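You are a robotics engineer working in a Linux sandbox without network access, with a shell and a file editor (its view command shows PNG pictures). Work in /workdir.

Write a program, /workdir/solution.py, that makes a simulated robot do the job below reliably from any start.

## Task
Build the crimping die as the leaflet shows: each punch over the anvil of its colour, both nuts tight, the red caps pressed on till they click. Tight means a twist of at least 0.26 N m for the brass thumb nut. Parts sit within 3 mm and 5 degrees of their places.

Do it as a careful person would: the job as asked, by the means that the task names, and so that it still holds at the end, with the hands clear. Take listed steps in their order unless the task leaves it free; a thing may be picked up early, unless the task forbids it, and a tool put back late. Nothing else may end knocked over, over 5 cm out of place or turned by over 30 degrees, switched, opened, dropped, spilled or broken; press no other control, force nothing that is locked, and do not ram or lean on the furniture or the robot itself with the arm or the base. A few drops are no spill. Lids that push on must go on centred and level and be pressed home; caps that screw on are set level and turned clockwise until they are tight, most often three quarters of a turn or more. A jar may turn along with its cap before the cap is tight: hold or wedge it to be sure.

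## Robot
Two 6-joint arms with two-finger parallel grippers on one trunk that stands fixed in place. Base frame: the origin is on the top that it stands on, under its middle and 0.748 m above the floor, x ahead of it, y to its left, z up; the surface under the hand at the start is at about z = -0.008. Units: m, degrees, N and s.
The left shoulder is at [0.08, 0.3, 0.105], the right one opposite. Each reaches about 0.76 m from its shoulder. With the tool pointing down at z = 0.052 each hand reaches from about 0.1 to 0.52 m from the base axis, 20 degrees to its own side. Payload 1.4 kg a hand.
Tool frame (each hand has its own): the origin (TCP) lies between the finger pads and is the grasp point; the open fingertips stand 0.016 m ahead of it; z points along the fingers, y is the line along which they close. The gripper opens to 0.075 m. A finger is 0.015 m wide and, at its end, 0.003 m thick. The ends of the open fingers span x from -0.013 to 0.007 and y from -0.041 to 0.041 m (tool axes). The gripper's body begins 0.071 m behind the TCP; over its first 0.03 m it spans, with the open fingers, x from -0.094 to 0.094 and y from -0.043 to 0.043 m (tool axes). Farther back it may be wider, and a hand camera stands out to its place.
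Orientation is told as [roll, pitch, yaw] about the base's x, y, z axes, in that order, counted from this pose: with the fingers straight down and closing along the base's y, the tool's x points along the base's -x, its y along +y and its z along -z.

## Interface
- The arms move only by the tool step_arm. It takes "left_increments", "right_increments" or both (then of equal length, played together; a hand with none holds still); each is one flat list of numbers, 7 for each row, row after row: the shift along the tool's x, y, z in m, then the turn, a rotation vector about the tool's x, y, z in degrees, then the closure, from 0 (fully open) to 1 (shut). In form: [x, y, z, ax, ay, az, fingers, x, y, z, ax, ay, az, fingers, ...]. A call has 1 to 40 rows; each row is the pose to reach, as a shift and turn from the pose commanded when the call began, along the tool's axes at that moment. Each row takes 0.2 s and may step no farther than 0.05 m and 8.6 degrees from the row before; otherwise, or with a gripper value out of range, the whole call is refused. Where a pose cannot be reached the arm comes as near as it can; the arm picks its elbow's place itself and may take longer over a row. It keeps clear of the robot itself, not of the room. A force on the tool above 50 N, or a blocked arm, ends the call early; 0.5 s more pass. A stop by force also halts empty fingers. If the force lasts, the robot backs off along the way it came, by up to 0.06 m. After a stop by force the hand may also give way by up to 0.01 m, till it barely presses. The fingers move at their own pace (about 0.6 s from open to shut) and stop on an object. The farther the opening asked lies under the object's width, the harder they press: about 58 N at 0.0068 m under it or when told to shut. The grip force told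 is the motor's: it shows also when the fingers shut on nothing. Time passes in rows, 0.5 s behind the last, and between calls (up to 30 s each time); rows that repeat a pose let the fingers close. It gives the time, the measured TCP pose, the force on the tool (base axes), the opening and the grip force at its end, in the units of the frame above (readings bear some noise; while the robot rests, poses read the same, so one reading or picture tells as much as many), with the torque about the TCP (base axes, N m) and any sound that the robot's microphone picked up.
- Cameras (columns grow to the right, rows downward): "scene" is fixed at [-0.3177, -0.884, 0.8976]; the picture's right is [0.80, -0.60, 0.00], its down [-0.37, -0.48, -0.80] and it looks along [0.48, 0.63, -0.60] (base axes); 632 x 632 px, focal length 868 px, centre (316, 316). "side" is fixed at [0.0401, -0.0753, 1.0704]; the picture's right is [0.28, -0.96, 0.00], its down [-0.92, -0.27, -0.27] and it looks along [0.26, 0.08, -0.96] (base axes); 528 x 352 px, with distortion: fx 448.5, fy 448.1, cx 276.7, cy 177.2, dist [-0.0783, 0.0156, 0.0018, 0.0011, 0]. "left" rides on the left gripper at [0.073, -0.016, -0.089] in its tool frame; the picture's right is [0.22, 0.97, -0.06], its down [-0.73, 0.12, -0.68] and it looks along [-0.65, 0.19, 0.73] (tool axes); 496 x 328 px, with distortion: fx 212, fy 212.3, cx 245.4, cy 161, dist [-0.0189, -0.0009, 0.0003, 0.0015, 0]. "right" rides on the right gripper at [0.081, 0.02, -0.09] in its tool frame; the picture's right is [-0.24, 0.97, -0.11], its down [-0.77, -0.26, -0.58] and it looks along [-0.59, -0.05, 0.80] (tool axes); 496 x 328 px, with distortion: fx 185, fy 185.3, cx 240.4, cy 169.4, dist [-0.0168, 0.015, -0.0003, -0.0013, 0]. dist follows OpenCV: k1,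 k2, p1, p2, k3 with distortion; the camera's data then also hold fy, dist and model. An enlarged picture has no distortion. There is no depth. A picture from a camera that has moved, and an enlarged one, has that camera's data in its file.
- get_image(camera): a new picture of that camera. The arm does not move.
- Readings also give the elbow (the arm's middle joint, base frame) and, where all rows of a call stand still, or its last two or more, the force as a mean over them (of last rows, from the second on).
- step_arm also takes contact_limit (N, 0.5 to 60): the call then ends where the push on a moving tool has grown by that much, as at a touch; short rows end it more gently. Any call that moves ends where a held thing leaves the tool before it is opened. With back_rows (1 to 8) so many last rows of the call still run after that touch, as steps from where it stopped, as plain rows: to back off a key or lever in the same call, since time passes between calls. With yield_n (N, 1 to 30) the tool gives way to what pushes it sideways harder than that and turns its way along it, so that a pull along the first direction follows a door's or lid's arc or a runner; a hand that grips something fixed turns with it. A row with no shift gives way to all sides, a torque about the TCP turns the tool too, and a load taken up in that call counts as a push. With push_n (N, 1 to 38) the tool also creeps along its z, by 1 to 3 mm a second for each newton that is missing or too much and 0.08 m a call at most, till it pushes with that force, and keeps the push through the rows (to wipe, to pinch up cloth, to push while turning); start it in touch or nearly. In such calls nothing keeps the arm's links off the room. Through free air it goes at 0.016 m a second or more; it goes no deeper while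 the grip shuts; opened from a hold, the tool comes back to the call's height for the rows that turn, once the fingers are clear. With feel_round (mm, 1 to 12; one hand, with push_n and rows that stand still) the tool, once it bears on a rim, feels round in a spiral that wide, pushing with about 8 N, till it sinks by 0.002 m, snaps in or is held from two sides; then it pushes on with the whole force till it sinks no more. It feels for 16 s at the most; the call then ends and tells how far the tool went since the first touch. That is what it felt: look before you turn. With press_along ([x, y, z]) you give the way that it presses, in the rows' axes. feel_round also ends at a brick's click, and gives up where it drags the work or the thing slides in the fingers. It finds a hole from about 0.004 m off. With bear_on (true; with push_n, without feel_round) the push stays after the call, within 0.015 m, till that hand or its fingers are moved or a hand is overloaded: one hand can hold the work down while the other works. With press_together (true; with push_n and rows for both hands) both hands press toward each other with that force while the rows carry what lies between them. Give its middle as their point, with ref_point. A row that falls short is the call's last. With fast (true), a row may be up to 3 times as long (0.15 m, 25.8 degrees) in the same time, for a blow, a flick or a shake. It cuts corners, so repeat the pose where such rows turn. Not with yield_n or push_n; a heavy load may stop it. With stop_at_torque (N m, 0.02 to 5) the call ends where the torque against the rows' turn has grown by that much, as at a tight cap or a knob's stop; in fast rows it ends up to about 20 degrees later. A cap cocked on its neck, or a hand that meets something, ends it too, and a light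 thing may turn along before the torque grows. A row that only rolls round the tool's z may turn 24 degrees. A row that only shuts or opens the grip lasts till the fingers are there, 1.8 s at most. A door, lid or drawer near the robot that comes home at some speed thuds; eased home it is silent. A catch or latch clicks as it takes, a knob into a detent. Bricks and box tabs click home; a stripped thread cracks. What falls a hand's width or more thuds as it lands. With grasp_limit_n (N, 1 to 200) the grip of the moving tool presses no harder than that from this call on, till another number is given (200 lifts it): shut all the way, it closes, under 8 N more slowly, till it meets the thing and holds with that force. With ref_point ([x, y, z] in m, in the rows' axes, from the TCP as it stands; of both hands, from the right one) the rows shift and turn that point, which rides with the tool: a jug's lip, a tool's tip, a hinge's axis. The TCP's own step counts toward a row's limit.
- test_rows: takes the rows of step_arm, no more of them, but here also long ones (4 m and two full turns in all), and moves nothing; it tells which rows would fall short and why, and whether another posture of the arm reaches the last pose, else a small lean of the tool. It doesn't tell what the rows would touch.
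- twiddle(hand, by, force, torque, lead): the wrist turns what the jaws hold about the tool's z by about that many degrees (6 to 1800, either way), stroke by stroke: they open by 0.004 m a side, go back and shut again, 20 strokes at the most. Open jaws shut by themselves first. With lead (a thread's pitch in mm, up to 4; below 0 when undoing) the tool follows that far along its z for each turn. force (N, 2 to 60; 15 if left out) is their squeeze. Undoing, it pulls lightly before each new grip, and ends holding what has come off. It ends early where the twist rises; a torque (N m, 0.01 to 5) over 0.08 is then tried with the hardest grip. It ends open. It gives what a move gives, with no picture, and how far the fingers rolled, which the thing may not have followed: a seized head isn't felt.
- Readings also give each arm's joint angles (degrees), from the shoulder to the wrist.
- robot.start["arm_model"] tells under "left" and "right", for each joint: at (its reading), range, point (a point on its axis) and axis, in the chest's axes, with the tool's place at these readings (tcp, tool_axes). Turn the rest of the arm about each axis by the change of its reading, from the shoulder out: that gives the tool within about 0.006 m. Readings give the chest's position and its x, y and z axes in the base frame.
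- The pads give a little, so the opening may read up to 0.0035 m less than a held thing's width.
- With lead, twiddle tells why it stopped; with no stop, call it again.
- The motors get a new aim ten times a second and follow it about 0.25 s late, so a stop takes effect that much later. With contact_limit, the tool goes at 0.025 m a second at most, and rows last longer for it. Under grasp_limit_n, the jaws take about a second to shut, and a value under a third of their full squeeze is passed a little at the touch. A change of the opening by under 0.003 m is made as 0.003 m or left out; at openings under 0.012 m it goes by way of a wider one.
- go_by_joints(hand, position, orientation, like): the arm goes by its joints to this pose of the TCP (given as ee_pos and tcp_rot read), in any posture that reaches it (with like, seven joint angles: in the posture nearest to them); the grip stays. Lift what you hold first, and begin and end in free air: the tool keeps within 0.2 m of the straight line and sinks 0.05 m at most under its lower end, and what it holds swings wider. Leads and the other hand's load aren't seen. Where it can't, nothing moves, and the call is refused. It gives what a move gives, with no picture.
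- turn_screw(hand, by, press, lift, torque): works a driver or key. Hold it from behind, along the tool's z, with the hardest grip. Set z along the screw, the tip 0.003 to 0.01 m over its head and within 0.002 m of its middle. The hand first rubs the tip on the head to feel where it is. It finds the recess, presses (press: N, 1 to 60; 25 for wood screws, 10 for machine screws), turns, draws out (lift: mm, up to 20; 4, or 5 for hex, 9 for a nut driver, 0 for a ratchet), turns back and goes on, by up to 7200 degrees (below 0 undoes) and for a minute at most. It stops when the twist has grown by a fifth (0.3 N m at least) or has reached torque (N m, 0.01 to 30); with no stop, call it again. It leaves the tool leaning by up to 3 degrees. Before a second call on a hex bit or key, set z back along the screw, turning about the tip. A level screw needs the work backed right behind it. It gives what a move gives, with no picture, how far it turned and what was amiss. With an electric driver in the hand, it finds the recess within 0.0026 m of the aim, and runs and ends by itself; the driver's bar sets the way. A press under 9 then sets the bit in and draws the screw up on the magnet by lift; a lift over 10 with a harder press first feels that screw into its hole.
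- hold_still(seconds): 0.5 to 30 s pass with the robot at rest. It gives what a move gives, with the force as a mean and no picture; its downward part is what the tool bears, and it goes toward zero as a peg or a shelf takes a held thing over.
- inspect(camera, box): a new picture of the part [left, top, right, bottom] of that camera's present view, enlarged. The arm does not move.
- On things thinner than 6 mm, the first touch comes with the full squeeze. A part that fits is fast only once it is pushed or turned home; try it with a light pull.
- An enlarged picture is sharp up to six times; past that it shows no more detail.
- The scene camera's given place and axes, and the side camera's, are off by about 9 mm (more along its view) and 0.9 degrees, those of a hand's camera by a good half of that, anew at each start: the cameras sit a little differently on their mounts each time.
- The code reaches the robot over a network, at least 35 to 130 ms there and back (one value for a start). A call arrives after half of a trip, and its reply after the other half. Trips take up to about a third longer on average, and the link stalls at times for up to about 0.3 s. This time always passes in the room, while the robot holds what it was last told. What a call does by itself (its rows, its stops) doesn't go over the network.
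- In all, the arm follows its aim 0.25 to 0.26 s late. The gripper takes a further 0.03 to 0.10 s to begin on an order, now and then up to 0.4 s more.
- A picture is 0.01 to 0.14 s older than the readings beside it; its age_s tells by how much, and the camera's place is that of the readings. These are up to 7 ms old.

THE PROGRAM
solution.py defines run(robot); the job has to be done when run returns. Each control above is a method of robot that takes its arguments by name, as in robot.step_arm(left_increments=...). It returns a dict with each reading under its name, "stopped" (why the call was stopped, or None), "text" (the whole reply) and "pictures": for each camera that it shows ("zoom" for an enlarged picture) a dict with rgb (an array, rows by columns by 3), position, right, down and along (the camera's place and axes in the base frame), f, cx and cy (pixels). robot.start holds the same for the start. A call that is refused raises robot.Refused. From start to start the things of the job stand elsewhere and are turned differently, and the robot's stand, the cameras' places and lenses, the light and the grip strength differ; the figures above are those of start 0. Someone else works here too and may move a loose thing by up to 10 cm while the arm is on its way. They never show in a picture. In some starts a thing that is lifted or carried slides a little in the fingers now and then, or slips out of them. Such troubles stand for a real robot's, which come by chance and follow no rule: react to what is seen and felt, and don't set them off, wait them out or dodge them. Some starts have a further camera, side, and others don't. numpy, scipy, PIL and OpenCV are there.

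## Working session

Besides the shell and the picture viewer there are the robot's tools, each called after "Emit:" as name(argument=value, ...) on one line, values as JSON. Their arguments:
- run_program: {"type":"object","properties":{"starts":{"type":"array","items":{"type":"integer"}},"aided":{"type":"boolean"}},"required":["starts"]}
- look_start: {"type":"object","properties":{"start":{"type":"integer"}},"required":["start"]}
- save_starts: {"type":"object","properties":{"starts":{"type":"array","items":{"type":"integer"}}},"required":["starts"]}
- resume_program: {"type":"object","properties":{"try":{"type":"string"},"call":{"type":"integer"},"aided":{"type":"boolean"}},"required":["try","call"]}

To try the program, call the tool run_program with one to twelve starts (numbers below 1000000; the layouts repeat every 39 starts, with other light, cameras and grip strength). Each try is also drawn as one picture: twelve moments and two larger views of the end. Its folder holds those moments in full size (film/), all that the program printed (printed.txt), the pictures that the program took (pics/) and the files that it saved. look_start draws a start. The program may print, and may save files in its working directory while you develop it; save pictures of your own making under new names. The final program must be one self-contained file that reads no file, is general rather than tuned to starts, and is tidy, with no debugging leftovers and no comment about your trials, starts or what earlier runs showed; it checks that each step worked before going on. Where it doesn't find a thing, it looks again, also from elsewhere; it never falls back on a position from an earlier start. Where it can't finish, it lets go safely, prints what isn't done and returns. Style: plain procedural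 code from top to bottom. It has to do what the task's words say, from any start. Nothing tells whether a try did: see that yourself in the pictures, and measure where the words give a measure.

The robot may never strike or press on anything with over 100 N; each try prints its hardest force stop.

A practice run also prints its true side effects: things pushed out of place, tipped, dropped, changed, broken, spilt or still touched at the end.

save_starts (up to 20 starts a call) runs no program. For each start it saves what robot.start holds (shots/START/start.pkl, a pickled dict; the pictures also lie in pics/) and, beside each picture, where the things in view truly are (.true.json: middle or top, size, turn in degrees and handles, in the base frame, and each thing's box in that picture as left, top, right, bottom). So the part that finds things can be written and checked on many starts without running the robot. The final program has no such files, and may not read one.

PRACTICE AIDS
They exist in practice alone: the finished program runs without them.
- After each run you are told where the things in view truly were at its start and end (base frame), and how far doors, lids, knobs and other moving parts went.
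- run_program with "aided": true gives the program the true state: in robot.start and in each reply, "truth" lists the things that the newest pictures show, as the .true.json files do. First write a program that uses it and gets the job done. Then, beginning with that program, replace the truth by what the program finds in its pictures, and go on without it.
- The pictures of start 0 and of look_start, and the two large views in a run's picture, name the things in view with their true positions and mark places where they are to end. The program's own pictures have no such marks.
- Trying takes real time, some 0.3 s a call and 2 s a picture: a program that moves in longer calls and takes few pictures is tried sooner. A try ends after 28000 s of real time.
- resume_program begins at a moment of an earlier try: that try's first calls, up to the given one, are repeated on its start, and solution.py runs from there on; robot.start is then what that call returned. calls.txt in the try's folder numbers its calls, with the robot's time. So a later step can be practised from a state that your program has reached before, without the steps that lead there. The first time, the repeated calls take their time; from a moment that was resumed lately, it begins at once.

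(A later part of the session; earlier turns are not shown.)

```bash
cd /workdir && wc -l src/* dev/*.py && cat src/a_geometry.py src/b_shapes.py
```

```text
   184 src/a_geometry.py
    95 src/b_shapes.py
   176 src/c_vision.py
   205 src/d_motion.py
   114 src/e_calibrate.py
    49 src/f_survey.py
    52 dev/cal.py
    21 dev/cover.py
    27 dev/geo.py
    45 dev/kin.py
    14 dev/m_sweep.py
    38 dev/mot.py
   823 dev/sol.py
    17 dev/t1.py
    20 dev/t2.py
    26 dev/t3.py
    23 dev/t4.py
    19 dev/t5.py
    15 dev/t6.py
    27 dev/t7.py
    34 dev/t8.py
    15 dev/t9.py
   110 dev/vis.py
  2149 total
"""Builds the crimping die.

The arms calibrate themselves on the die shoe, find the parts by fitting their
edges in the hand cameras' pictures, and set them in the leaflet's order.
Poses are 4 x 4 matrices in a world frame whose plane z = 0 is the bench top.
Shapes are drawn in millimetres; everything else is in metres and radians.
"""
from functools import lru_cache
from types import SimpleNamespace

import cv2
import numpy as np
from numpy.linalg import inv, norm
from scipy.spatial.transform import Rotation

S = SimpleNamespace()


# ---------------------------------------------------------------- poses

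def turn(axis, angle):
    angle = np.asarray(angle, float)
    i, j = (axis + 1) % 3, (axis + 2) % 3
    T = np.zeros(angle.shape + (4, 4))
    T[..., axis, axis] = T[..., 3, 3] = 1
    T[..., i, i] = T[..., j, j] = np.cos(angle)
    T[..., j, i] = np.sin(angle)
    T[..., i, j] = -np.sin(angle)
    return T


def shift(x=0.0, y=0.0, z=0.0):
    p = np.stack(np.broadcast_arrays(x, y, z), -1)
    T = np.tile(np.eye(4), p.shape[:-1] + (1, 1))
    T[..., :3, 3] = p
    return T


def scaled(s):
    return np.diag([s, s, s, 1.0])


def vec(T):
    """A pose as its shift and rotation vector."""
    return np.concatenate([T[..., :3, 3], Rotation.from_matrix(T[..., :3, :3]).as_rotvec()], -1)


def unvec(v):
    v = np.array(v, float)
    T = shift(v[..., 0], v[..., 1], v[..., 2])
    T[..., :3, :3] = Rotation.from_rotvec(v[..., 3:]).as_matrix()
    return T


def flat(x, y, yaw=0.0):
    return shift(x, y) @ turn(2, yaw)


def yaw_of(T):
    return np.arctan2(T[1, 0] - T[0, 1], T[0, 0] + T[1, 1])


def tilt_of(T):
    return np.arctan2(norm(T[:2, 2]), T[2, 2])


def apply(T, p):
    return p @ np.swapaxes(T[..., :3, :3], -1, -2) + (T[:3, 3] if T.ndim == 2 else T[..., None, :3, 3])


def unit(v):
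    return v / (norm(v, axis=-1, keepdims=True) + 1e-12)


# ---------------------------------------------------------------- the arms

SIDE = {"left": 1, "right": -1}
OTHER = {"left": "right", "right": "left"}
UPPER_ARM, FOREARM, WRIST, CRANK = 0.264, 0.25224, 0.074, np.radians(103.76)
DOWN = np.diag([-1.0, 1, -1, 1])
TOOL = DOWN @ shift(0.044, 0, 0.1663)
JOINT_LOW = np.radians([-148, -88, 2, -88, -88, -118])
JOINT_HIGH = np.radians([148, 118, 175, 88, 88, 118])
SAG = np.radians([0, 1.15, 1.25, 5.0, 6.7, 0])
# How far an arm's foot (6), its joint zeros (5) and its camera (6) may be off.
ERROR_SPREAD = np.r_[0.012, 0.006, 0.006, np.radians([0.5, 0.7, 0.7, 0.7, 0.7, 4, 3, 3]),
                     0.004, 0.004, 0.006, np.radians([0.5, 0.5, 0.5])]


def foot(hand):
    return shift(0.06, 0.3 * SIDE[hand], 0.1051)


def links(hand, q):
    """Frames of shoulder, elbow, wrist and tool at joint angles q."""
    a = np.moveaxis(np.asarray(q), -1, 0)
    shoulder = foot(hand) @ turn(2, a[0]) @ shift(0.02)
    elbow = shoulder @ turn(1, a[1]) @ shift(z=UPPER_ARM)
    wrist = elbow @ turn(1, a[2] - CRANK) @ shift(FOREARM) @ turn(1, a[3] + CRANK - np.pi)
    tool = wrist @ shift(z=-WRIST) @ turn(0, a[4]) @ turn(2, a[5]) @ TOOL
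    return shoulder, elbow, wrist, tool


def solve_arm(hand, T):
    """Joint angles for a tool pose as the robot reads it; out of range if it is too far."""
    M = inv(foot(hand)) @ T @ inv(TOOL)
    swing = np.arctan2(M[..., 1, 3], M[..., 0, 3])
    M = turn(2, -swing) @ M
    pitch = np.arctan2(M[..., 0, 2], M[..., 2, 2])
    r = M[..., 0, 3] - 0.02 + WRIST * np.sin(pitch)
    z = M[..., 2, 3] + WRIST * np.cos(pitch)
    c = (UPPER_ARM ** 2 + r * r + z * z - FOREARM ** 2) / (2 * UPPER_ARM * np.hypot(r, z))
    lift = np.arctan2(r, z) - np.arccos(np.clip(c, -1, 1))
    bend = np.arctan2(UPPER_ARM * np.cos(lift) - z, r - UPPER_ARM * np.sin(lift)) + CRANK - lift
    bend = np.where(c > 0.99, -1, bend)
    return np.stack([swing, lift, bend, pitch + np.pi - lift - bend,
                     -np.arcsin(np.clip(M[..., 1, 2], -1, 1)),
                     np.arctan2(M[..., 1, 0], M[..., 1, 1])], -1)


def joint_room(q):
    """Degrees left to the nearest joint limit."""
    return np.degrees(np.minimum(q - JOINT_LOW, JOINT_HIGH - q).min(-1))


def sag(q):
    """How far the joints give under the arm's weight, by each one's lever."""
    a = np.moveaxis(q, -1, 0)
    pitch = a[1] + a[2] + a[3] - np.pi
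    fore = FOREARM * np.cos(a[1] + a[2] - CRANK)
    return SAG * np.stack([0 * fore, UPPER_ARM * np.sin(a[1]) + fore, fore - WRIST * np.sin(pitch),
                           -(WRIST + 0.04 * np.cos(a[4])) * np.sin(pitch),
                           -0.04 * np.sin(a[4]) * np.cos(pitch), 0 * fore], -1)


def mount(hand, errors):
    return shift(z=0.006) @ foot(hand) @ unvec(errors[:6]) @ inv(foot(hand))


def true_links(hand, q, errors=None):
    errors = S.errors[hand] if errors is None else errors
    return mount(hand, errors) @ np.array(links(hand, q + np.r_[0, errors[6:11]] + sag(q)))


def true_tool(hand, q, errors=None):
    return true_links(hand, q, errors)[3]


def joints_for(hand, T):
    """The joint readings at which the tool truly stands at T."""
    errors = S.errors[hand]
    q = solve_arm(hand, inv(mount(hand, errors)) @ T) - np.r_[0, errors[6:11]]
    return q - sag(q - sag(q))


def lens(hand, errors=None):
    """The hand camera's pose in its tool's frame."""
    return S.bracket[hand] @ unvec((S.errors[hand] if errors is None else errors)[11:])


def read_tool(hand):
    T = shift(*S.reading[hand + "_ee_pos"])
    T[:3, :3] = Rotation.from_euler("xyz", S.reading[hand + "_tcp_rot"], degrees=True).as_matrix()
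    return T @ DOWN


def joints_now(hand):
    return solve_arm(hand, read_tool(hand))


def tool_now(hand):
    return true_tool(hand, joints_now(hand))


def joints_aimed(hand):
    return solve_arm(hand, S.aim[hand])


def tool_aimed(hand):
    return true_tool(hand, joints_aimed(hand))


def opening(hand):
    return S.reading[hand + "_width"]


# ---------------------------------------------------------------- shapes

def rect(hx, hy, z, x=0, y=0):
    return np.array([[x - hx, y - hy, z], [x + hx, y - hy, z], [x + hx, y + hy, z], [x - hx, y + hy, z]], float)


def ring(r, z, x=0, y=0):
    a = np.arange(32) * np.pi / 16
    return np.stack([x + 1.003 * r * np.cos(a), y + 1.003 * r * np.sin(a), np.full(32, float(z))], 1)


def box(hx, hy, z0, z1, x=0, y=0, ends=(1, 1)):
    return rect(hx, hy, z0, x, y), rect(hx, hy, z1, x, y), ends


def cone(r0, r1, z0, z1, x=0, y=0, ends=(1, 1)):
    return ring(r0, z0, x, y), ring(r1, z1, x, y), ends


def both(make):
    return make(-1) + make(1)


def shape(solids, rims=(), step=1.0, wire=0.0):
    """Edge samples, hull planes and collision blocks of convex solids with holes' rims.

    A solid is its lower and upper polygon and whether each shows as an edge.
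    With wire, the rims are the middle lines of wire of that radius.
    """
    edges, hulls, blocks = [], [], []
    up = np.array([0, 0, 1.0])
    for low, high, ends in solids:
        low2, high2 = np.roll(low, -1, 0), np.roll(high, -1, 0)
        side = unit(np.cross(high2 - low, high - low2))
        corners, normals = np.vstack([low, high]) / 1000, np.vstack([side, up, -up])
        hulls.append(np.c_[normals, (corners @ normals.T).max(0)])
        half = np.ptp(corners, axis=0) / 2
        blocks.append((shift(*corners.min(0) + half), half, half[0] * (len(low) > 4)))
        for i in range(len(low)):
            edges += [(low[i], low2[i], side[i], -up, True, 0)] * ends[0]
            edges += [(high[i], high2[i], side[i], up, True, 0)] * ends[1]
            edges += [(low[i], high[i], side[i], side[i - 1], len(low) == 4, 0)]
    for rim in rims:
        edges += [(a, b, up, up, True, w) for w in {wire, -wire} for a, b in zip(rim, np.roll(rim, -1, 0))]
    a, b, n1, n2, sharp, thick = (np.array(column) for column in zip(*edges))
    count = np.maximum(1, np.round(norm(b - a, axis=1) / step)).astype(int)
    k = np.repeat(np.arange(len(count)), count)
    t = np.concatenate([(np.arange(n) + 0.5) / n for n in count])
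    corners = [np.vstack(solid[:2]) / 1000 for solid in solids]
    lowest, highest = np.vstack(corners).min(0), np.vstack(corners).max(0)
    return SimpleNamespace(
        points=(a[k] + (b - a)[k] * t[:, None]) / 1000, steps=((b - a) / count[:, None])[k] / 1000,
        n1=n1[k], n2=n2[k], sharp=sharp[k], wire=thick[k] / 1000, hulls=hulls, blocks=blocks,
        corners=corners, rims=[rim / 1000 for rim in rims], middle=(lowest + highest) / 2,
        size=highest - lowest, radius=norm(np.vstack(corners) - (lowest + highest) / 2, axis=1).max())


PILLAR, POCKET, STUD, PIN, PIN_ROW = 68, 14, 36, 24, -34
PINS = both(lambda g: [cone(2.45, 2.45, 20, 28, g * PIN, PIN_ROW), cone(2.45, 1.35, 28, 29, g * PIN, PIN_ROW, (0, 1))])
SHAPES = {
    "shoe": shape([box(89.8, 47.85, 0, 20)] + PINS
                  + both(lambda g: [cone(7.96, 7.96, 20, 98.3, g * PILLAR),
                                    cone(7.96, 6, 98.3, 100.4, g * PILLAR, ends=(0, 1))]),
                  both(lambda g: [rect(8.9, 11.85, 20, g * POCKET)]), 2),
    "anvil": shape([box(8, 11, 0, 22), (rect(8, 11, 22), rect(2.5, 7, 28.5), (0, 1)),
                    box(2.5, 7, 28.5, 32, ends=(0, 1))]),
    "guide": shape([box(32, 7, 0, 14)] + both(lambda g: [box(1, 7, 14, 18, g * x) for x in (9.5, 18.5)]),
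                   both(lambda g: [ring(3.15, 14, g * PIN)])),
    "collar": shape([cone(13, 13, 0, 18)], [ring(8.55, 18)]),
    "spring": shape([cone(13.25, 13.25, 4, 28, ends=(0, 0))], [ring(11.16, 31.7), ring(11.16, 2.2)], wire=2.2),
    "plate": shape([box(83.9, 19.9, 0, 16)] + both(lambda g: [cone(2.7, 2.7, 16, 42, g * STUD)]),
                   both(lambda g: [ring(8.8, 16, g * PILLAR), rect(5.8, 7.8, 16, g * POCKET)]), 1.5),
    "punch": shape([(rect(3.8, 5.4, 0), rect(5, 7, 8), (1, 0)), box(5, 7, 8, 31, ends=(0, 0)),
                    box(7.9, 10.9, 31, 41)]),
    "bridge": shape([box(45.9, 13.9, 10, 18), cone(8.5, 8.5, 24, 28)] + both(lambda g: [box(9.9, 13.9, 0, 10, g * STUD)]),
                    both(lambda g: [ring(3.7, 18, g * STUD)])),
    "nut": shape([cone(6.5, 6.5, 0, 6), cone(12.1, 12.1, 6, 18)], [ring(3.45, 18)]),
    "cap": shape([cone(12, 12, 0, 12), cone(12, 10, 12, 14, ends=(0, 1))]),
}
SHAPES["spring"].blocks = [(shift(z=0.017), np.array([0.0134, 0.0134, 0.017]), 0.0134)]


@lru_cache(maxsize=None)
def fingers(gap_mm):
    """The two fingers in the tool's frame; only their outlines show."""
    solids = []
    for g in (-1, 1):
        cuts = [rect((6.05 - back) / 2, (outer - inner) / 2, z, (6.05 + back) / 2, g * (gap_mm + outer + inner) / 2)
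                for z, back, inner, outer in ((-59.2, -70.2, 3.7, 27.5), (-12, -29.7, 0.7, 7.7), (14.8, -5.9, -0.17, 2.9))]
        solids += [(cuts[0], cuts[1], (0, 0)), (cuts[1], cuts[2], (0, 1))]
    both_fingers = shape(solids)
    both_fingers.sharp[:] = False
    return both_fingers
```

```bash
cd /workdir && cat src/c_vision.py src/d_motion.py
```

```text
# ---------------------------------------------------------------- pictures and edge fitting

def camera_pose(data):
    T = shift(*data["position"])
    T[:3, :3] = Rotation.from_matrix(np.array([data["right"], data["down"], data["along"]]).T).as_matrix()
    return T


def take_picture(hand, window):
    """An undistorted picture of a window of the hand camera, with the arm's readings."""
    data = S.robot.inspect(camera=hand, box=[int(round(v)) for v in window])["pictures"]["zoom"]
    return SimpleNamespace(hand=hand, q=joints_now(hand), gap=opening(hand), rgb=data["rgb"], f=data["f"],
                           centre=np.array([data["cx"], data["cy"]]) - 0.5,
                           size=np.array(data["rgb"].shape[1::-1]), maps={})


def picture_of(hand, points, margin):
    """A picture just wide enough for these points and a margin, or None if they are out of view."""
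    data = S.robot.start["pictures"][hand]
    size = np.array(data["rgb"].shape[1::-1])
    P = apply(inv(tool_now(hand) @ lens(hand)), points)
    depth = np.maximum(P[:, 2:], 0.02)
    u, pad = P[:, :2] / depth * data["f"] + [data["cx"], data["cy"]], margin / depth * data["f"]
    low, high = np.maximum((u - pad).min(0), 0), np.minimum((u + pad).max(0), size)
    if (high - low < 12).any():
        return None
    half = size * np.clip(((high - low) / size).max(), 1 / 6, 1) / 2
    middle = np.clip((low + high) / 2, half, size - half)
    return take_picture(hand, np.r_[middle - half, middle + half])


def eye(pic):
    return true_tool(pic.hand, pic.q) @ lens(pic.hand)


def project(pic, P):
    return P[..., :2] / np.maximum(P[..., 2:], 1e-3) * pic.f + pic.centre


def on_plane(pic, u, z):
    """Where the rays of pixels u meet the level plane at height z."""
    C = eye(pic)
    rays = np.concatenate([(u - pic.centre) / pic.f, np.ones_like(u[..., :1])], -1) @ C[:3, :3].T
    return C[:3, 3] + rays * ((z - C[2, 3]) / np.minimum(rays[..., 2:], -1e-3))


def inside(pic, u, border=3):
    return ((u > border) & (u < pic.size - 1 - border)).all(-1)


def sample(image, u):
    u = u.astype(np.float32)
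    return cv2.remap(image, u[..., 0], u[..., 1], cv2.INTER_LINEAR, borderMode=cv2.BORDER_REPLICATE)


def log_image(pic):
    if "log" not in pic.maps:
        pic.maps["log"] = np.log(cv2.GaussianBlur(pic.rgb.astype(np.float32), (0, 0), 0.7) + 40)
    return pic.maps["log"]


def edge_maps(pic, level):
    """How clearly an edge of each of twelve directions runs through each pixel."""
    if level not in pic.maps:
        image = log_image(pic)
        for _ in range(level):
            image = cv2.pyrDown(image)
        gx, gy = cv2.Sobel(image, -1, 1, 0) / 8, cv2.Sobel(image, -1, 0, 1) / 8
        xx, xy, yy = (gx * gx).sum(2), (gx * gy).sum(2), (gy * gy).sum(2)
        angles = np.arange(12, dtype=np.float32) * np.float32(np.pi / 12)
        g = [np.sqrt(abs(xx * c * c + 2 * xy * c * s + yy * s * s)) for c, s in zip(np.cos(angles), np.sin(angles))]
        maps = [np.maximum(g[i] - 1.5 * g[i - 6] - 0.004, 0) / (g[i] + 0.04) for i in range(12)]
        pic.maps[level] = np.pad([cv2.GaussianBlur(m, (0, 0), 0.6) for m in maps], ((0, 0), (1, 1), (1, 1)))
    return pic.maps[level]


def hidden(hulls, viewpoint, points, grow):
    """Which points lie behind or in any of the convex hulls."""
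    result = np.zeros(len(points), bool)
    for hull in hulls:
        rate = (points - viewpoint) @ hull[:, :3].T
        entering = rate < 0
        t = (hull[:, 3] + grow - hull[:, :3] @ viewpoint) / np.where(entering, rate - 1e-12, rate + 1e-12)
        result |= np.where(entering, t, 0).max(1, initial=0) < np.where(entering, 1, t).min(1, initial=1)
    return result


def edge_points(form, T, idx):
    p = form.points[idx]
    if form.wire.any():
        p = p + form.wire[idx, None] * unit(np.cross(form.steps[idx], p - inv(T)[:3, 3]))
    return p


def visible(form, T, screens=()):
    """The edge samples that show, for a shape at T in the camera's frame."""
    viewpoint = inv(T)[:3, 3]
    v = unit(viewpoint - form.points)
    a, b = (v * form.n1).sum(1), (v * form.n2).sum(1)
    idx = np.flatnonzero(np.where(form.sharp, np.maximum(a, b) > 0.03, a * b < 0))
    idx = idx[~hidden(form.hulls, viewpoint, edge_points(form, T, idx), -1e-4)]
    for other, place, grow in screens:
        idx = idx[~hidden(other.hulls, inv(place)[:3, 3], apply(inv(place) @ T, edge_points(form, T, idx)), grow)]
    return idx


def finger_screen(pic, grow=0.0008):
    return fingers(round(pic.gap * 2000) / 2), inv(lens(pic.hand)), grow


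def outline(pic, form, T, idx):
    """Edge samples in space and in the picture, with their normals and lengths there."""
    P = apply(T, edge_points(form, T, idx))
    u = project(pic, P)
    along = project(pic, P + form.steps[idx] @ T[:3, :3].T) - u
    return P, u, unit(along)[:, ::-1] * [1, -1], norm(along, axis=1)


def slide_search(pic, form, T, reach, level, screens=()):
    """Slides the shape over the picture by up to reach pixels; gives the best score and pose."""
    maps, k = edge_maps(pic, level), 2 ** level
    steps = np.arange(-int(reach / k + 1), int(reach / k + 1) + 1)
    idx = visible(form, T, screens)
    if len(idx) < 12:
        return 0.0, T
    P, u, normal, length = outline(pic, form, T, idx[::len(idx) // 250 + 1])
    weight = length * P[:, 2] ** 2 / norm(P, axis=1)
    direction = np.round(np.arctan2(normal[:, 1], normal[:, 0]) * 12 / np.pi).astype(int) % 12
    cell = np.round(u / k).astype(int) + 1
    x = np.clip(cell[:, :1] + steps, 0, maps.shape[2] - 1)
    y = np.clip(cell[:, 1:] + steps, 0, maps.shape[1] - 1)
    scores = np.tensordot((weight / weight.sum()).astype(np.float32),
                          maps[direction[:, None, None], y[:, :, None], x[:, None, :]], 1)
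    row, column = np.unravel_index(scores.argmax(), scores.shape)
    middle = P.mean(0)
    moved = middle + np.array([steps[column], steps[row], 0]) * k / pic.f * middle[2]
    return float(scores[row, column]), unvec(np.r_[0, 0, 0, np.cross(unit(middle), unit(moved))]) @ T


def edge_offsets(pic, u, normal, reach):
    """How far along each normal the likeliest edge lies, and how much it counts."""
    s = np.arange(-np.ceil(reach) - 2, np.ceil(reach) + 3)
    profile = sample(log_image(pic), u[:, None] + normal[:, None] * s[:, None])
    slope = norm(np.exp(profile[:, 2:]) - np.exp(profile[:, :-2]), axis=2)
    a, b, c = slope[:, :-2], slope[:, 1:-1], slope[:, 2:]
    contrast = norm(profile[:, 3:-1] - profile[:, 1:-3], axis=2) / 2 * ((b >= a) & (b > c))
    best = np.arange(len(u)), (contrast / (contrast + 0.08) * np.exp(-(s[2:-2] / reach) ** 2)).argmax(1)
    offset = s[2:-2][best[1]] + np.clip((a - c)[best] / np.minimum(2 * (a - 2 * b + c)[best], -1e-6), -0.5, 0.5)
    weight = contrast[best] ** 2 / (contrast[best] ** 2 + 0.025 ** 2)
    return offset, weight * inside(pic, u + normal * offset[:, None])


def fit_edges(pic, form, T, reach, screens=(), spread=(0.02,) * 3 + (0.2,) * 3):
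    """Draws the shape onto the picture's edges. Gives its pose, how well that is
    pinned down (info) and the share of its edges that were found (quality)."""
    start, prior = T, np.diag(1 / np.square(spread))
    for n, r in enumerate([r for r in reach * 0.75 ** np.arange(12) if r > 2.5] + [2.5] * 3):
        if n % 2 == 0:
            idx = visible(form, T, screens)
        P, u, normal, length = outline(pic, form, T, idx)
        length = np.minimum(length / 8, 1) * inside(pic, u)
        if np.count_nonzero(length) < 12:
            return SimpleNamespace(T=start, info=prior, quality=0.0, shown=0.0)
        offset, weight = edge_offsets(pic, u, normal, r)
        G = np.c_[normal, -(normal * P[:, :2]).sum(1) / P[:, 2]] * pic.f / P[:, 2:] @ T[:3, :3]
        J, drift, step = np.c_[G, np.cross(form.points[idx], G)], vec(inv(start) @ T), np.zeros(6)
        for _ in range(4):
            w = length * weight / (1 + ((offset - J @ step) / (0.35 * r)) ** 2) ** 2
            info = (J.T * w) @ J + prior
            step = np.linalg.solve(info, (J.T * w) @ offset - prior @ drift)
        T = T @ unvec(step)
    found = (length * weight * (abs(offset - J @ step) < 1.2)).sum()
    return SimpleNamespace(T=T, info=info, quality=found / length.sum(),
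                           shown=np.count_nonzero(length) / max(len(visible(form, T)), 1))


# ---------------------------------------------------------------- keeping clear

def upright_block(x, y, hx, hy, height, rounding=0.0):
    return shift(x, y, height / 2), np.array([hx, hy, height / 2]), rounding


def robot_blocks():
    """The robot's mast and the feet of its arms, as (pose, half size, rounding)."""
    blocks = [upright_block(0, 0, 0.062, 0.062, 0.065, 0.062), upright_block(0, 0, 0.05, 0.05, 0.12, 0.05),
              (shift(-0.11, 0, 0.39) @ turn(1, -0.36), np.array([0.034, 0.034, 0.32]), 0.034)]
    for hand in SIDE:
        x, y = (mount(hand, S.errors[hand]) @ foot(hand))[:2, 3]
        blocks += [upright_block(x, y, 0.046, 0.101, 0.01), upright_block(x, y, 0.042, 0.042, 0.07, 0.04),
                   (shift(x, y, 0.115), np.array([0.058, 0.058, 0.045]), 0.058)]
    return blocks


def blocks_of(thing):
    return [(thing.pose @ shift(*T[:3, 3] * (thing.scale - 1)) @ T, half * thing.scale, rounding * thing.scale)
            for T, half, rounding in SHAPES[thing.kind].blocks]


def obstacles(hand, but=(), other_arm=True):
    """All that this hand has to keep clear of."""
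    blocks = robot_blocks() + S.unexplored
    for thing in S.things:
        if not any(thing is other for other in (*but, *S.held.values())):
            blocks += blocks_of(thing)
    if other_arm:
        other = OTHER[hand]
        centres, radii = arm_balls(other, joints_aimed(other)[None], opening(other))
        blocks += [(shift(*c), np.full(3, r + 0.015), r + 0.015) for c, r in zip(centres[0], radii) if r > 0.017]
        blocks.append((tool_aimed(other) @ shift(-0.04, 0, -0.035), np.array([0.07, 0.08, 0.07]), 0.03))
    return blocks


@lru_cache(maxsize=None)
def gripper_balls(gap_mm):
    """Balls (x, y, z, radius) that cover the fingers and the gripper's body."""
    balls = []
    for z in (15.5, 11, 6, 0, -6, -12, -20, -28, -38, -48, -58):
        back, thick = np.interp(z, [-58, -44, 16], [-94, -61, -5]), np.interp(z, [-58, -12, 16], [25, 7.5, 3])
        for x in np.linspace(6.5, back, int((6.5 - back) / (7 if z > -15 else 12)) + 2):
            balls += [(x, g * (gap_mm / 2 + y), z, 0) for g in (-1, 1) for y in (0, thick)]
    balls += [(x, y, -77, 15) for x in np.linspace(-82, -5, 6) for y in np.linspace(-32, 32, 5)]
    balls += [(-44, 0, z, 33) for z in (-108, -138, -166)] + [(-78, 0, -102, 16)]
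    return np.array(balls) / 1000


def arm_balls(hand, qs, gap):
    """Centres and radii of the balls that cover an arm, for each of the postures qs."""
    shoulder, elbow, wrist, tool = true_links(hand, qs)
    camera = apply(lens(hand), np.array([0, 0, -0.013]))
    balls = np.vstack([gripper_balls(round(gap * 1000)), np.r_[camera, 0.019],
                       np.linspace([0, 0, -0.115, 0.009], np.r_[camera, 0.009], 6)])
    parts, radii = [apply(tool, balls[:, :3])], [balls[:, 3]]
    parts.append(apply(wrist, np.array([[0, 0, 0], [0.06, 0, -WRIST]])))
    radii.append([0.048, 0.043])
    for a, b, shares in ((elbow, wrist, (0, 0.2, 0.4, 0.6, 0.8)), (shoulder, elbow, (0.5, 0.75))):
        parts.append(np.stack([a[:, :3, 3] + t * (b - a)[:, :3, 3] for t in shares], 1))
        radii.append([0.05] * len(shares))
    return np.concatenate(parts, 1), np.concatenate(radii)


def distance_to(blocks, points, radii, most=0.03):
    """For each row of points, the least gap between its balls and the blocks, up to most."""
    gaps = np.full(len(points), most)
    low, high = (points - radii[:, None]).min(1) - most, (points + radii[:, None]).max(1) + most
    for T, half, rounding in blocks:
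        span = abs(T[:3, :3]) @ half
        near = np.flatnonzero(((low < T[:3, 3] + span) & (high > T[:3, 3] - span)).all(1))
        if len(near):
            d = abs((points[near] - T[:3, 3]) @ T[:3, :3]) - half + [rounding, rounding, 0]
            across = np.hypot(np.maximum(d[..., 0], 0), np.maximum(d[..., 1], 0)) - rounding
            across += np.minimum(np.maximum(d[..., 0], d[..., 1]), 0)
            gap = np.hypot(np.maximum(across, 0), np.maximum(d[..., 2], 0))
            gap += np.minimum(np.maximum(across, d[..., 2]), 0)
            gaps[near] = np.minimum(gaps[near], (gap - radii).min(1))
    return gaps


def clearance(hand, qs, blocks, gap, load=None):
    """The least gap between the arm, with the points of its load, and the blocks or the bench."""
    points, radii = arm_balls(hand, qs, gap)
    points, radii = points[:, :-2], radii[:-2]
    if load is not None:
        points = np.concatenate([points, apply(true_tool(hand, qs), load)], 1)
        radii = np.r_[radii, np.zeros(len(load))]
    return np.minimum(distance_to(blocks, points, radii), (points[..., 2] - radii).min(1))


def load_of(hand):
    """Points of the held part in the tool's frame."""
    thing = S.held[hand]
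    return None if thing is None else apply(S.in_hand[hand], SHAPES[thing.kind].points[::6] * thing.scale)


# ---------------------------------------------------------------- moving

def play(hand, aims, **options):
    """Moves through tool poses as the robot reads them. False if the robot stopped on the way."""
    aims = np.array(aims)
    while len(aims):
        rows = vec(inv(S.aim[hand]) @ aims[:40])
        rows[:, 3:] = np.degrees(rows[:, 3:])
        n = int(np.argmax(np.r_[norm(rows[:, 3:], axis=1) > 150, True]))
        rows = np.c_[rows[:n], np.full(n, S.closure[hand])]
        S.reading = S.robot.step_arm(**{hand + "_increments": rows.ravel().tolist()}, **options)
        S.aim[hand], aims = aims[n - 1], aims[n:]
        if S.reading["stopped"]:
            S.stop = S.reading["stopped"]
            take_aim(hand)
            return False
    return True


def take_aim(hand):
    """Makes the pose where the tool stands the commanded one."""
    S.aim[hand] = read_tool(hand)
    try:
        S.reading = S.robot.go_by_joints(hand=hand, position=list(S.reading[hand + "_ee_pos"]),
                                         orientation=list(S.reading[hand + "_tcp_rot"]))
    except S.robot.Refused:
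        pass


def joint_line(hand, q0, q1, step=0.04, angle=7.5):
    """Postures from q0 to q1, no more than a row's shift and turn apart."""
    fine = links(hand, np.linspace(q0, q1, 21))[3]
    rate = vec(inv(fine[:-1]) @ fine[1:]) * 20
    n = int(max(norm(rate[:, :3], axis=1).max() / step, np.degrees(norm(rate[:, 3:], axis=1).max()) / angle)) + 1
    return np.linspace(q0, q1, n + 1)[1:]


def tool_line(A, B, step, angle=6.0):
    """Tool poses on the straight way from A to B."""
    way = vec(inv(A) @ B)
    n = int(max(norm(way[:3]) / step, np.degrees(norm(way[3:])) / angle)) + 1
    return A @ unvec(np.linspace(0, 1, n + 1)[1:, None] * way)


def follow(hand, poses, **options):
    """Moves the true tool through these poses."""
    qs = joints_for(hand, np.array(poses))
    if joint_room(qs).min() < -3:
        return False
    return play(hand, links(hand, np.clip(qs, JOINT_LOW, JOINT_HIGH))[3], **options)


def glide(hand, T, step=0.012, **options):
    return follow(hand, tool_line(tool_aimed(hand), T, step), **options)


def set_fingers(hand, gap):
    S.closure[hand] = float(np.clip(1 - gap / 0.075, 0, 1))
    return play(hand, [S.aim[hand]] * 2)


def raised(hand, q, by):
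    """The posture that has the tool higher, leaning outward as far as that needs."""
    higher = joints_for(hand, shift(z=by) @ true_tool(hand, q))
    return np.clip(higher, JOINT_LOW + 0.02, JOINT_HIGH - 0.02) if higher[2] > 0 else q


def folded(swing, roll=0.0):
    return np.r_[swing, np.radians([-22, 92, 76, 0]), roll]


def find_way(hand, q0, q1, blocks):
    """Postures that lead from q0 to q1 clear of everything, or None."""
    gap, load = max(opening(hand), 0.075 * (1 - S.closure[hand])), load_of(hand)
    ends = clearance(hand, np.array([q0, q1]), blocks, gap, load)
    routes = [[]]
    for by in (0.03, 0.07, 0.13):
        a, b = raised(hand, q0, by), raised(hand, q1, by)
        routes += [[raised(hand, (q0 + q1) / 2, by)], [a], [b], [a, b]]
    for by in (0.0, 0.05, 0.13):
        a, b = raised(hand, q0, by), raised(hand, q1, by)
        routes += [[a, folded(q0[0], q0[5]), folded(q1[0], q1[5]), b], [a, folded(q0[0]), folded(q1[0]), b],
                   [a, folded(0, q0[5]), folded(0, q1[5]), b]]
    for route in routes:
        stops = [q0, *route, q1]
        fine = np.vstack([joint_line(hand, a, b, 0.01, 3) for a, b in zip(stops, stops[1:])])
        gone = np.arange(len(fine)) * 0.002
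        wanted = np.minimum(0.014, np.minimum(ends[0] + gone, ends[1] + gone[::-1]) - 0.001)
        if (clearance(hand, fine, blocks, gap, load) >= wanted).all():
            return np.vstack([joint_line(hand, a, b) for a, b in zip(stops, stops[1:])])
    return None


def travel(hand, q):
    """Goes to the posture q round whatever is in the way."""
    way = find_way(hand, joints_aimed(hand), q, obstacles(hand))
    if way is None:
        return False
    last = way[-2] if len(way) > 1 else joints_aimed(hand)
    return play(hand, links(hand, np.vstack([way[:-1], q + 0.3 * (last - q), q]))[3])


def park(hand):
    """Folds the arm out of the other's way."""
    q = folded(SIDE[hand] * 0.5)
    return abs(joints_aimed(hand) - q).max() < 0.01 or travel(hand, q)
```

```bash
cd /workdir && cat src/e_calibrate.py src/f_survey.py dev/m_sweep.py build.py tl.py; cat runs/007_start17/printed.txt | tail -30; tail -5 runs/007_start17/calls.txt
```

```text
# ---------------------------------------------------------------- calibration

def note_sighting(pic, fit, mark):
    """Keeps a fitted pose for the calibration; mark numbers what was seen, -1 is the fingers."""
    T = scaled(1 / norm(fit.T[:3, 0])) @ fit.T
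    tool = inv(fit.T) @ inv(lens(pic.hand))
    R, p = tool[:3, :3], tool[:3, 3]
    lever = np.block([[R, np.cross(p, R.T).T], [0 * R, R]])
    play_in_joints = np.diag(np.square([0.0004] * 3 + [0.0018] * 3)) * (1 if mark >= 0 else 0.3)
    spread = 0.5 * inv(fit.info) + lever @ play_in_joints @ lever.T
    S.sightings.append(SimpleNamespace(hand=pic.hand, q=pic.q, T=T, mark=mark, whiten=inv(np.linalg.cholesky(spread))))


def new_mark(pose):
    S.marks = np.vstack([S.marks, [pose[0, 3], pose[1, 3], yaw_of(pose)]])
    return len(S.marks) - 1


def adjust():
    """Fits the arms' errors, the parts' scale and the marks' places to all sightings."""
    hands, qs, seen, mark, whiten = (np.array([getattr(s, key) for s in S.sightings])
                                     for key in ("hand", "q", "T", "mark", "whiten"))
    n = len(ERROR_SPREAD)
    unseen, first = inv(seen), 2 * n + 1

    def misses(x):
        expected = np.empty_like(seen)
        for k, hand in enumerate(SIDE):
            mine, errors = hands == hand, x[k * n:k * n + n]
            T = inv(true_tool(hand, qs[mine], errors)) @ flat(*x[first:].reshape(-1, 3)[mark[mine]].T)
            T[mark[mine] < 0] = np.eye(4)
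            expected[mine] = inv(lens(hand, errors)) @ T
        expected[mark >= 0, :3, 3] /= 1 + x[2 * n]
        return (whiten @ vec(unseen @ expected)[..., None])[..., 0]

    x = np.r_[S.errors["left"], S.errors["right"], S.scale - 1, S.marks.ravel()]
    stiffness = np.r_[1 / np.r_[ERROR_SPREAD, ERROR_SPREAD, 0.05] ** 2, np.zeros(S.marks.size)]
    for tolerance in (300, 60, 20, 8, 4, 4):
        r = misses(x)
        J = np.zeros(r.shape + x.shape)
        for i in range(first):
            J[..., i] = (misses(x + 1e-6 * (np.arange(len(x)) == i)) - r) / 1e-6
        for i in range(3):
            moved = x.copy()
            moved[first + i::3] += 1e-6
            J[np.arange(len(r)), :, first + 3 * np.maximum(mark, 0) + i] = (misses(moved) - r) / 1e-6
        w = np.repeat(1 / (1 + (r ** 2).sum(1) / tolerance ** 2), 6)
        J = J.reshape(-1, len(x))
        x = x - np.linalg.solve((J.T * w) @ J + np.diag(stiffness + 1), (J.T * w) @ r.ravel() + stiffness * x)
    S.errors = {"left": x[:n], "right": x[n:2 * n]}
    S.scale, S.marks = 1 + x[2 * n], x[first:].reshape(-1, 3)
    return norm(misses(x), axis=1)


def postures_seeing(hand, point, near, far, count=6000):
    """Random postures whose camera has the point well in view, clear of the fingers."""
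    qs = S.random.uniform(JOINT_LOW + 0.05, JOINT_HIGH - 0.05, (count, 6))
    toward = point[:2] - foot(hand)[:2, 3]
    qs[:, 0] = np.arctan2(toward[1], toward[0]) + S.random.uniform(-1.2, 1.2, count)
    qs[:, 1], qs[:, 4] = S.random.uniform(-0.6, 1.2, count), qs[:, 4] * 0.55
    qs[:, 3] = S.random.uniform(0.2, 1.5, count)
    qs[:, 2] = np.pi - qs[:, 1] - qs[:, 3] - S.random.uniform(-0.2, 1.0, count)
    C = true_tool(hand, qs) @ lens(hand)
    x, y, z = (inv(C) @ np.r_[point, 1]).T[:3]
    good = (z > near) & (z < far) & (abs(x) < 0.6 * z) & (y < -0.05 * z) & (y > -0.5 * z)
    return qs[good & (joint_room(qs) > 3) & (C[:, 2, 3] - point[2] > 0.4 * z)]


def in_plain_view(hand, q, point, blocks):
    camera = (true_tool(hand, q) @ lens(hand))[:3, 3]
    return distance_to(blocks, np.linspace(camera, point, 25)[None], np.zeros(25))[0] > 0.015


def calibrate(hand):
    """Looks at the shoe from many sides with this hand. Gives the pictures and fits."""
    shoe, form, views = S.shoe, SHAPES["shoe"], []
    far = max(0.36, norm(shoe.pose[:2, 3] - foot(hand)[:2, 3]) - 0.22)
    for roll in list(np.linspace(-1.9, 1.9, 9)) * 2:
        if len(views) >= 9:
            break
        middle = apply(shoe.pose, np.array([0, 0, 0.04]))
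        qs = postures_seeing(hand, middle, 0.15, far)
        qs = qs[np.argsort(abs(qs[:, 5] - roll) + S.random.uniform(0, 0.5, len(qs)))][:150]
        qs = qs[clearance(hand, qs, obstacles(hand), opening(hand)) > 0.015]
        if not any(in_plain_view(hand, q, middle, robot_blocks()) and travel(hand, q) for q in qs[:30]):
            continue
        doubt = 0.04 if len(views) < 4 else 0.015
        pic = picture_of(hand, apply(shoe.pose, np.vstack(form.corners)), doubt / 2)
        if pic is None:
            continue
        screens = [finger_screen(pic, 0.003)]
        guesses = inv(eye(pic)) @ shoe.pose @ turn(2, np.radians([-8, -4, 0, 4, 8])) @ scaled(S.scale)
        T = max((slide_search(pic, form, T, doubt * pic.f / T[2, 3], 2, screens) for T in guesses), key=lambda r: r[0])[1]
        fit = fit_edges(pic, form, fit_edges(pic, form, T, 14, screens, [0.01] * 6).T, 6, screens)
        if fit.quality > 0.6 and fit.shown > 0.5:
            views.append((pic, fit))
            note_sighting(pic, fit, 0)
            adjust()
            shoe.pose, shoe.scale = flat(*S.marks[0]), S.scale
    return views


def sight_fingers(hand):
    """Adds where the camera sees its own fingertips to the calibration."""
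    for gap in (0.04, 0.075):
        set_fingers(hand, gap)
        tips = np.array([[0, g * gap / 2, z] for g in (-1, 1) for z in (0.016, -0.025)])
        pic = picture_of(hand, apply(tool_now(hand), tips), 0.012)
        form, T, _ = finger_screen(pic)
        fit = fit_edges(pic, form, slide_search(pic, form, T, 16, 1)[1], 6, (), [0.005] * 3 + [0.02] * 3)
        if fit.quality > 0.6:
            note_sighting(pic, fit, -1)


# ---------------------------------------------------------------- finding things

def wide_picture(hand):
    """What the hand camera sees beyond its fingers, pieced together from enlarged pictures."""
    data = S.robot.start["pictures"][hand]
    height, width = data["rgb"].shape[:2]
    zoom = 8 / 3
    size = (np.array([width, 0.655 * height]) * zoom).astype(int)
    f, centre = data["f"] * zoom, np.array([data["cx"], data["cy"]]) * zoom
    total = np.zeros((size[1], size[0], 4), np.float32)
    for top in (0, 0.28 * height):
        for left in np.linspace(0, width - width / zoom, 3):
            pic = take_picture(hand, [left, top, left + width / zoom, top + height / zoom])
            k = f / pic.f
            fade = np.outer(*[np.bartlett(n + 2)[1:-1] for n in pic.size[::-1]]).astype(np.float32)
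            tile = cv2.warpAffine(np.dstack([pic.rgb, fade]), np.c_[k * np.eye(2), centre - k * pic.centre],
                                  tuple(size.tolist()), flags=cv2.INTER_CUBIC, borderMode=cv2.BORDER_REPLICATE)
            weight = tile[..., 3:] ** 4
            total += np.dstack([tile[..., :3] * weight, weight])
    pic.rgb = np.clip(total[..., :3] / total[..., 3:] + 0.5, 0, 255).astype(np.uint8)
    pic.f, pic.centre, pic.size = f, centre, size
    return pic


def sweep(hand):
    """Wide pictures of all the bench round this arm."""
    pictures, side = [], SIDE[hand]
    park(OTHER[hand])
    for facing, swings in ((1, np.arange(-62, 130, 31)), (-1, np.arange(108, -60, -31))):
        for swing in swings:
            if travel(hand, np.radians([swing * side, 0, 82, 85, -14 * facing * side, 112 * facing * side])):
                pictures.append(wide_picture(hand))
    return pictures


def begin(robot):
    S.__dict__.clear()
    S.robot, S.reading, S.random = robot, robot.start, np.random.default_rng(0)
    S.errors = {hand: np.zeros(len(ERROR_SPREAD)) for hand in SIDE}
    S.bracket = {hand: inv(read_tool(hand)) @ camera_pose(robot.start["pictures"][hand]) for hand in SIDE}
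    S.aim, S.in_hand, S.closure, S.held = {}, {}, dict.fromkeys(SIDE, 0.0), dict.fromkeys(SIDE)
    S.scale, S.sightings, S.marks, S.things = 1.0, [], np.zeros((0, 3)), []
    # Until the bench has been seen, the arms stay high over it, and higher still over its far side.
    S.unexplored = [upright_block(0, 0, 2, 2, 0.11), upright_block(1.48, 0, 1, 2, 0.16), upright_block(1.54, 0, 1, 2, 0.3)]
    for hand in SIDE:
        take_aim(hand)
        play(hand, links(hand, joint_line(hand, joints_aimed(hand), folded(0)))[3])
def run(robot):
    import pickle,time
    begin(robot);t0=time.time()
    pics=sweep('left')+sweep('right')
    t=[t for t in robot.start['truth'] if t['name']=='die shoe'][0]
    S.shoe=SimpleNamespace(kind='shoe',pose=flat(*t['centre'][:2],np.radians(t['yaw'])),scale=1.0);S.things=[S.shoe];new_mark(S.shoe.pose)
    V=[]
    for h in ('right','left'):
        park(OTHER[h]);V+=calibrate(h);park(h);sight_fingers(h)
    r=adjust()
    print(len(pics),len(V),len(r),'res %.1f %.1f'%(np.median(r),r.max()),'s %.4f %.4f'%(S.scale,t['size'][0]/.18),round(time.time()-t0),round(time.process_time()))
    for p,f in V: p.maps={}
    d={k:v for k,v in S.__dict__.items() if k!='robot'}
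    pickle.dump(dict(S=d,start=robot.start,pics=pics,V=V),open('data.pkl','wb'))
"""build.py [devmain.py] : concatenates src/*.py (+ a dev main) into solution.py"""
import glob,sys
s=''.join(open(f).read() for f in sorted(glob.glob('/workdir/src/[a-z]_*.py')))
open('/workdir/dev/sol.py','w').write(s)
for a in sys.argv[1:]: s+='\n\n'+open(a).read()
open('/workdir/solution.py','w').write(s)
compile(s,'solution.py','exec')
import json,glob,numpy as np
def truth(i):
    T=[]
    for f in sorted(glob.glob(f'/workdir/shots/{i}/pics/*.true.json')):
        for t in json.load(open(f))['things']:
            if not any(u['name']==t['name'] and u['centre']==t['centre'] for u in T): T.append(t)
    return T
Traceback (most recent call last):
  File "solution.py", line 834, in run
    park(OTHER[h]);V+=calibrate(h);park(h);sight_fingers(h)
                      ~~~~~~~~~^^^
  File "solution.py", line 747, in calibrate
    if not any(in_plain_view(hand, q, middle, robot_blocks()) and travel(hand, q) for q in qs[:30]):
           ~~~^^^^^^^^^^^^^^^^^^^^^^^^^^^^^^^^^^^^^^^^^^^^^^^^^^^^^^^^^^^^^^^^^^^^^^^^^^^^^^^^^^^^^
  File "solution.py", line 747, in <genexpr>
    if not any(in_plain_view(hand, q, middle, robot_blocks()) and travel(hand, q) for q in qs[:30]):
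                                                                  ~~~~~~^^^^^^^^^
  File "solution.py", line 654, in travel
    return play(hand, links(hand, np.vstack([way[:-1], q + 0.3 * (last - q), q]))[3])
  File "solution.py", line 565, in play
    S.reading = S.robot.step_arm(**{hand + "_increments": rows.ravel().tolist()}, **options)
                ~~~~~~~~~~~~~~~~^^^^^^^^^^^^^^^^^^^^^^^^^^^^^^^^^^^^^^^^^^^^^^^^^^^^^^^^^^^^
Refused: row 1 steps farther than a row can; nothing moved
237 180.5 s step_arm
238 180.6 s inspect
239 186.8 s step_arm
240 190.7 s step_arm
241 190.9 s inspect
```

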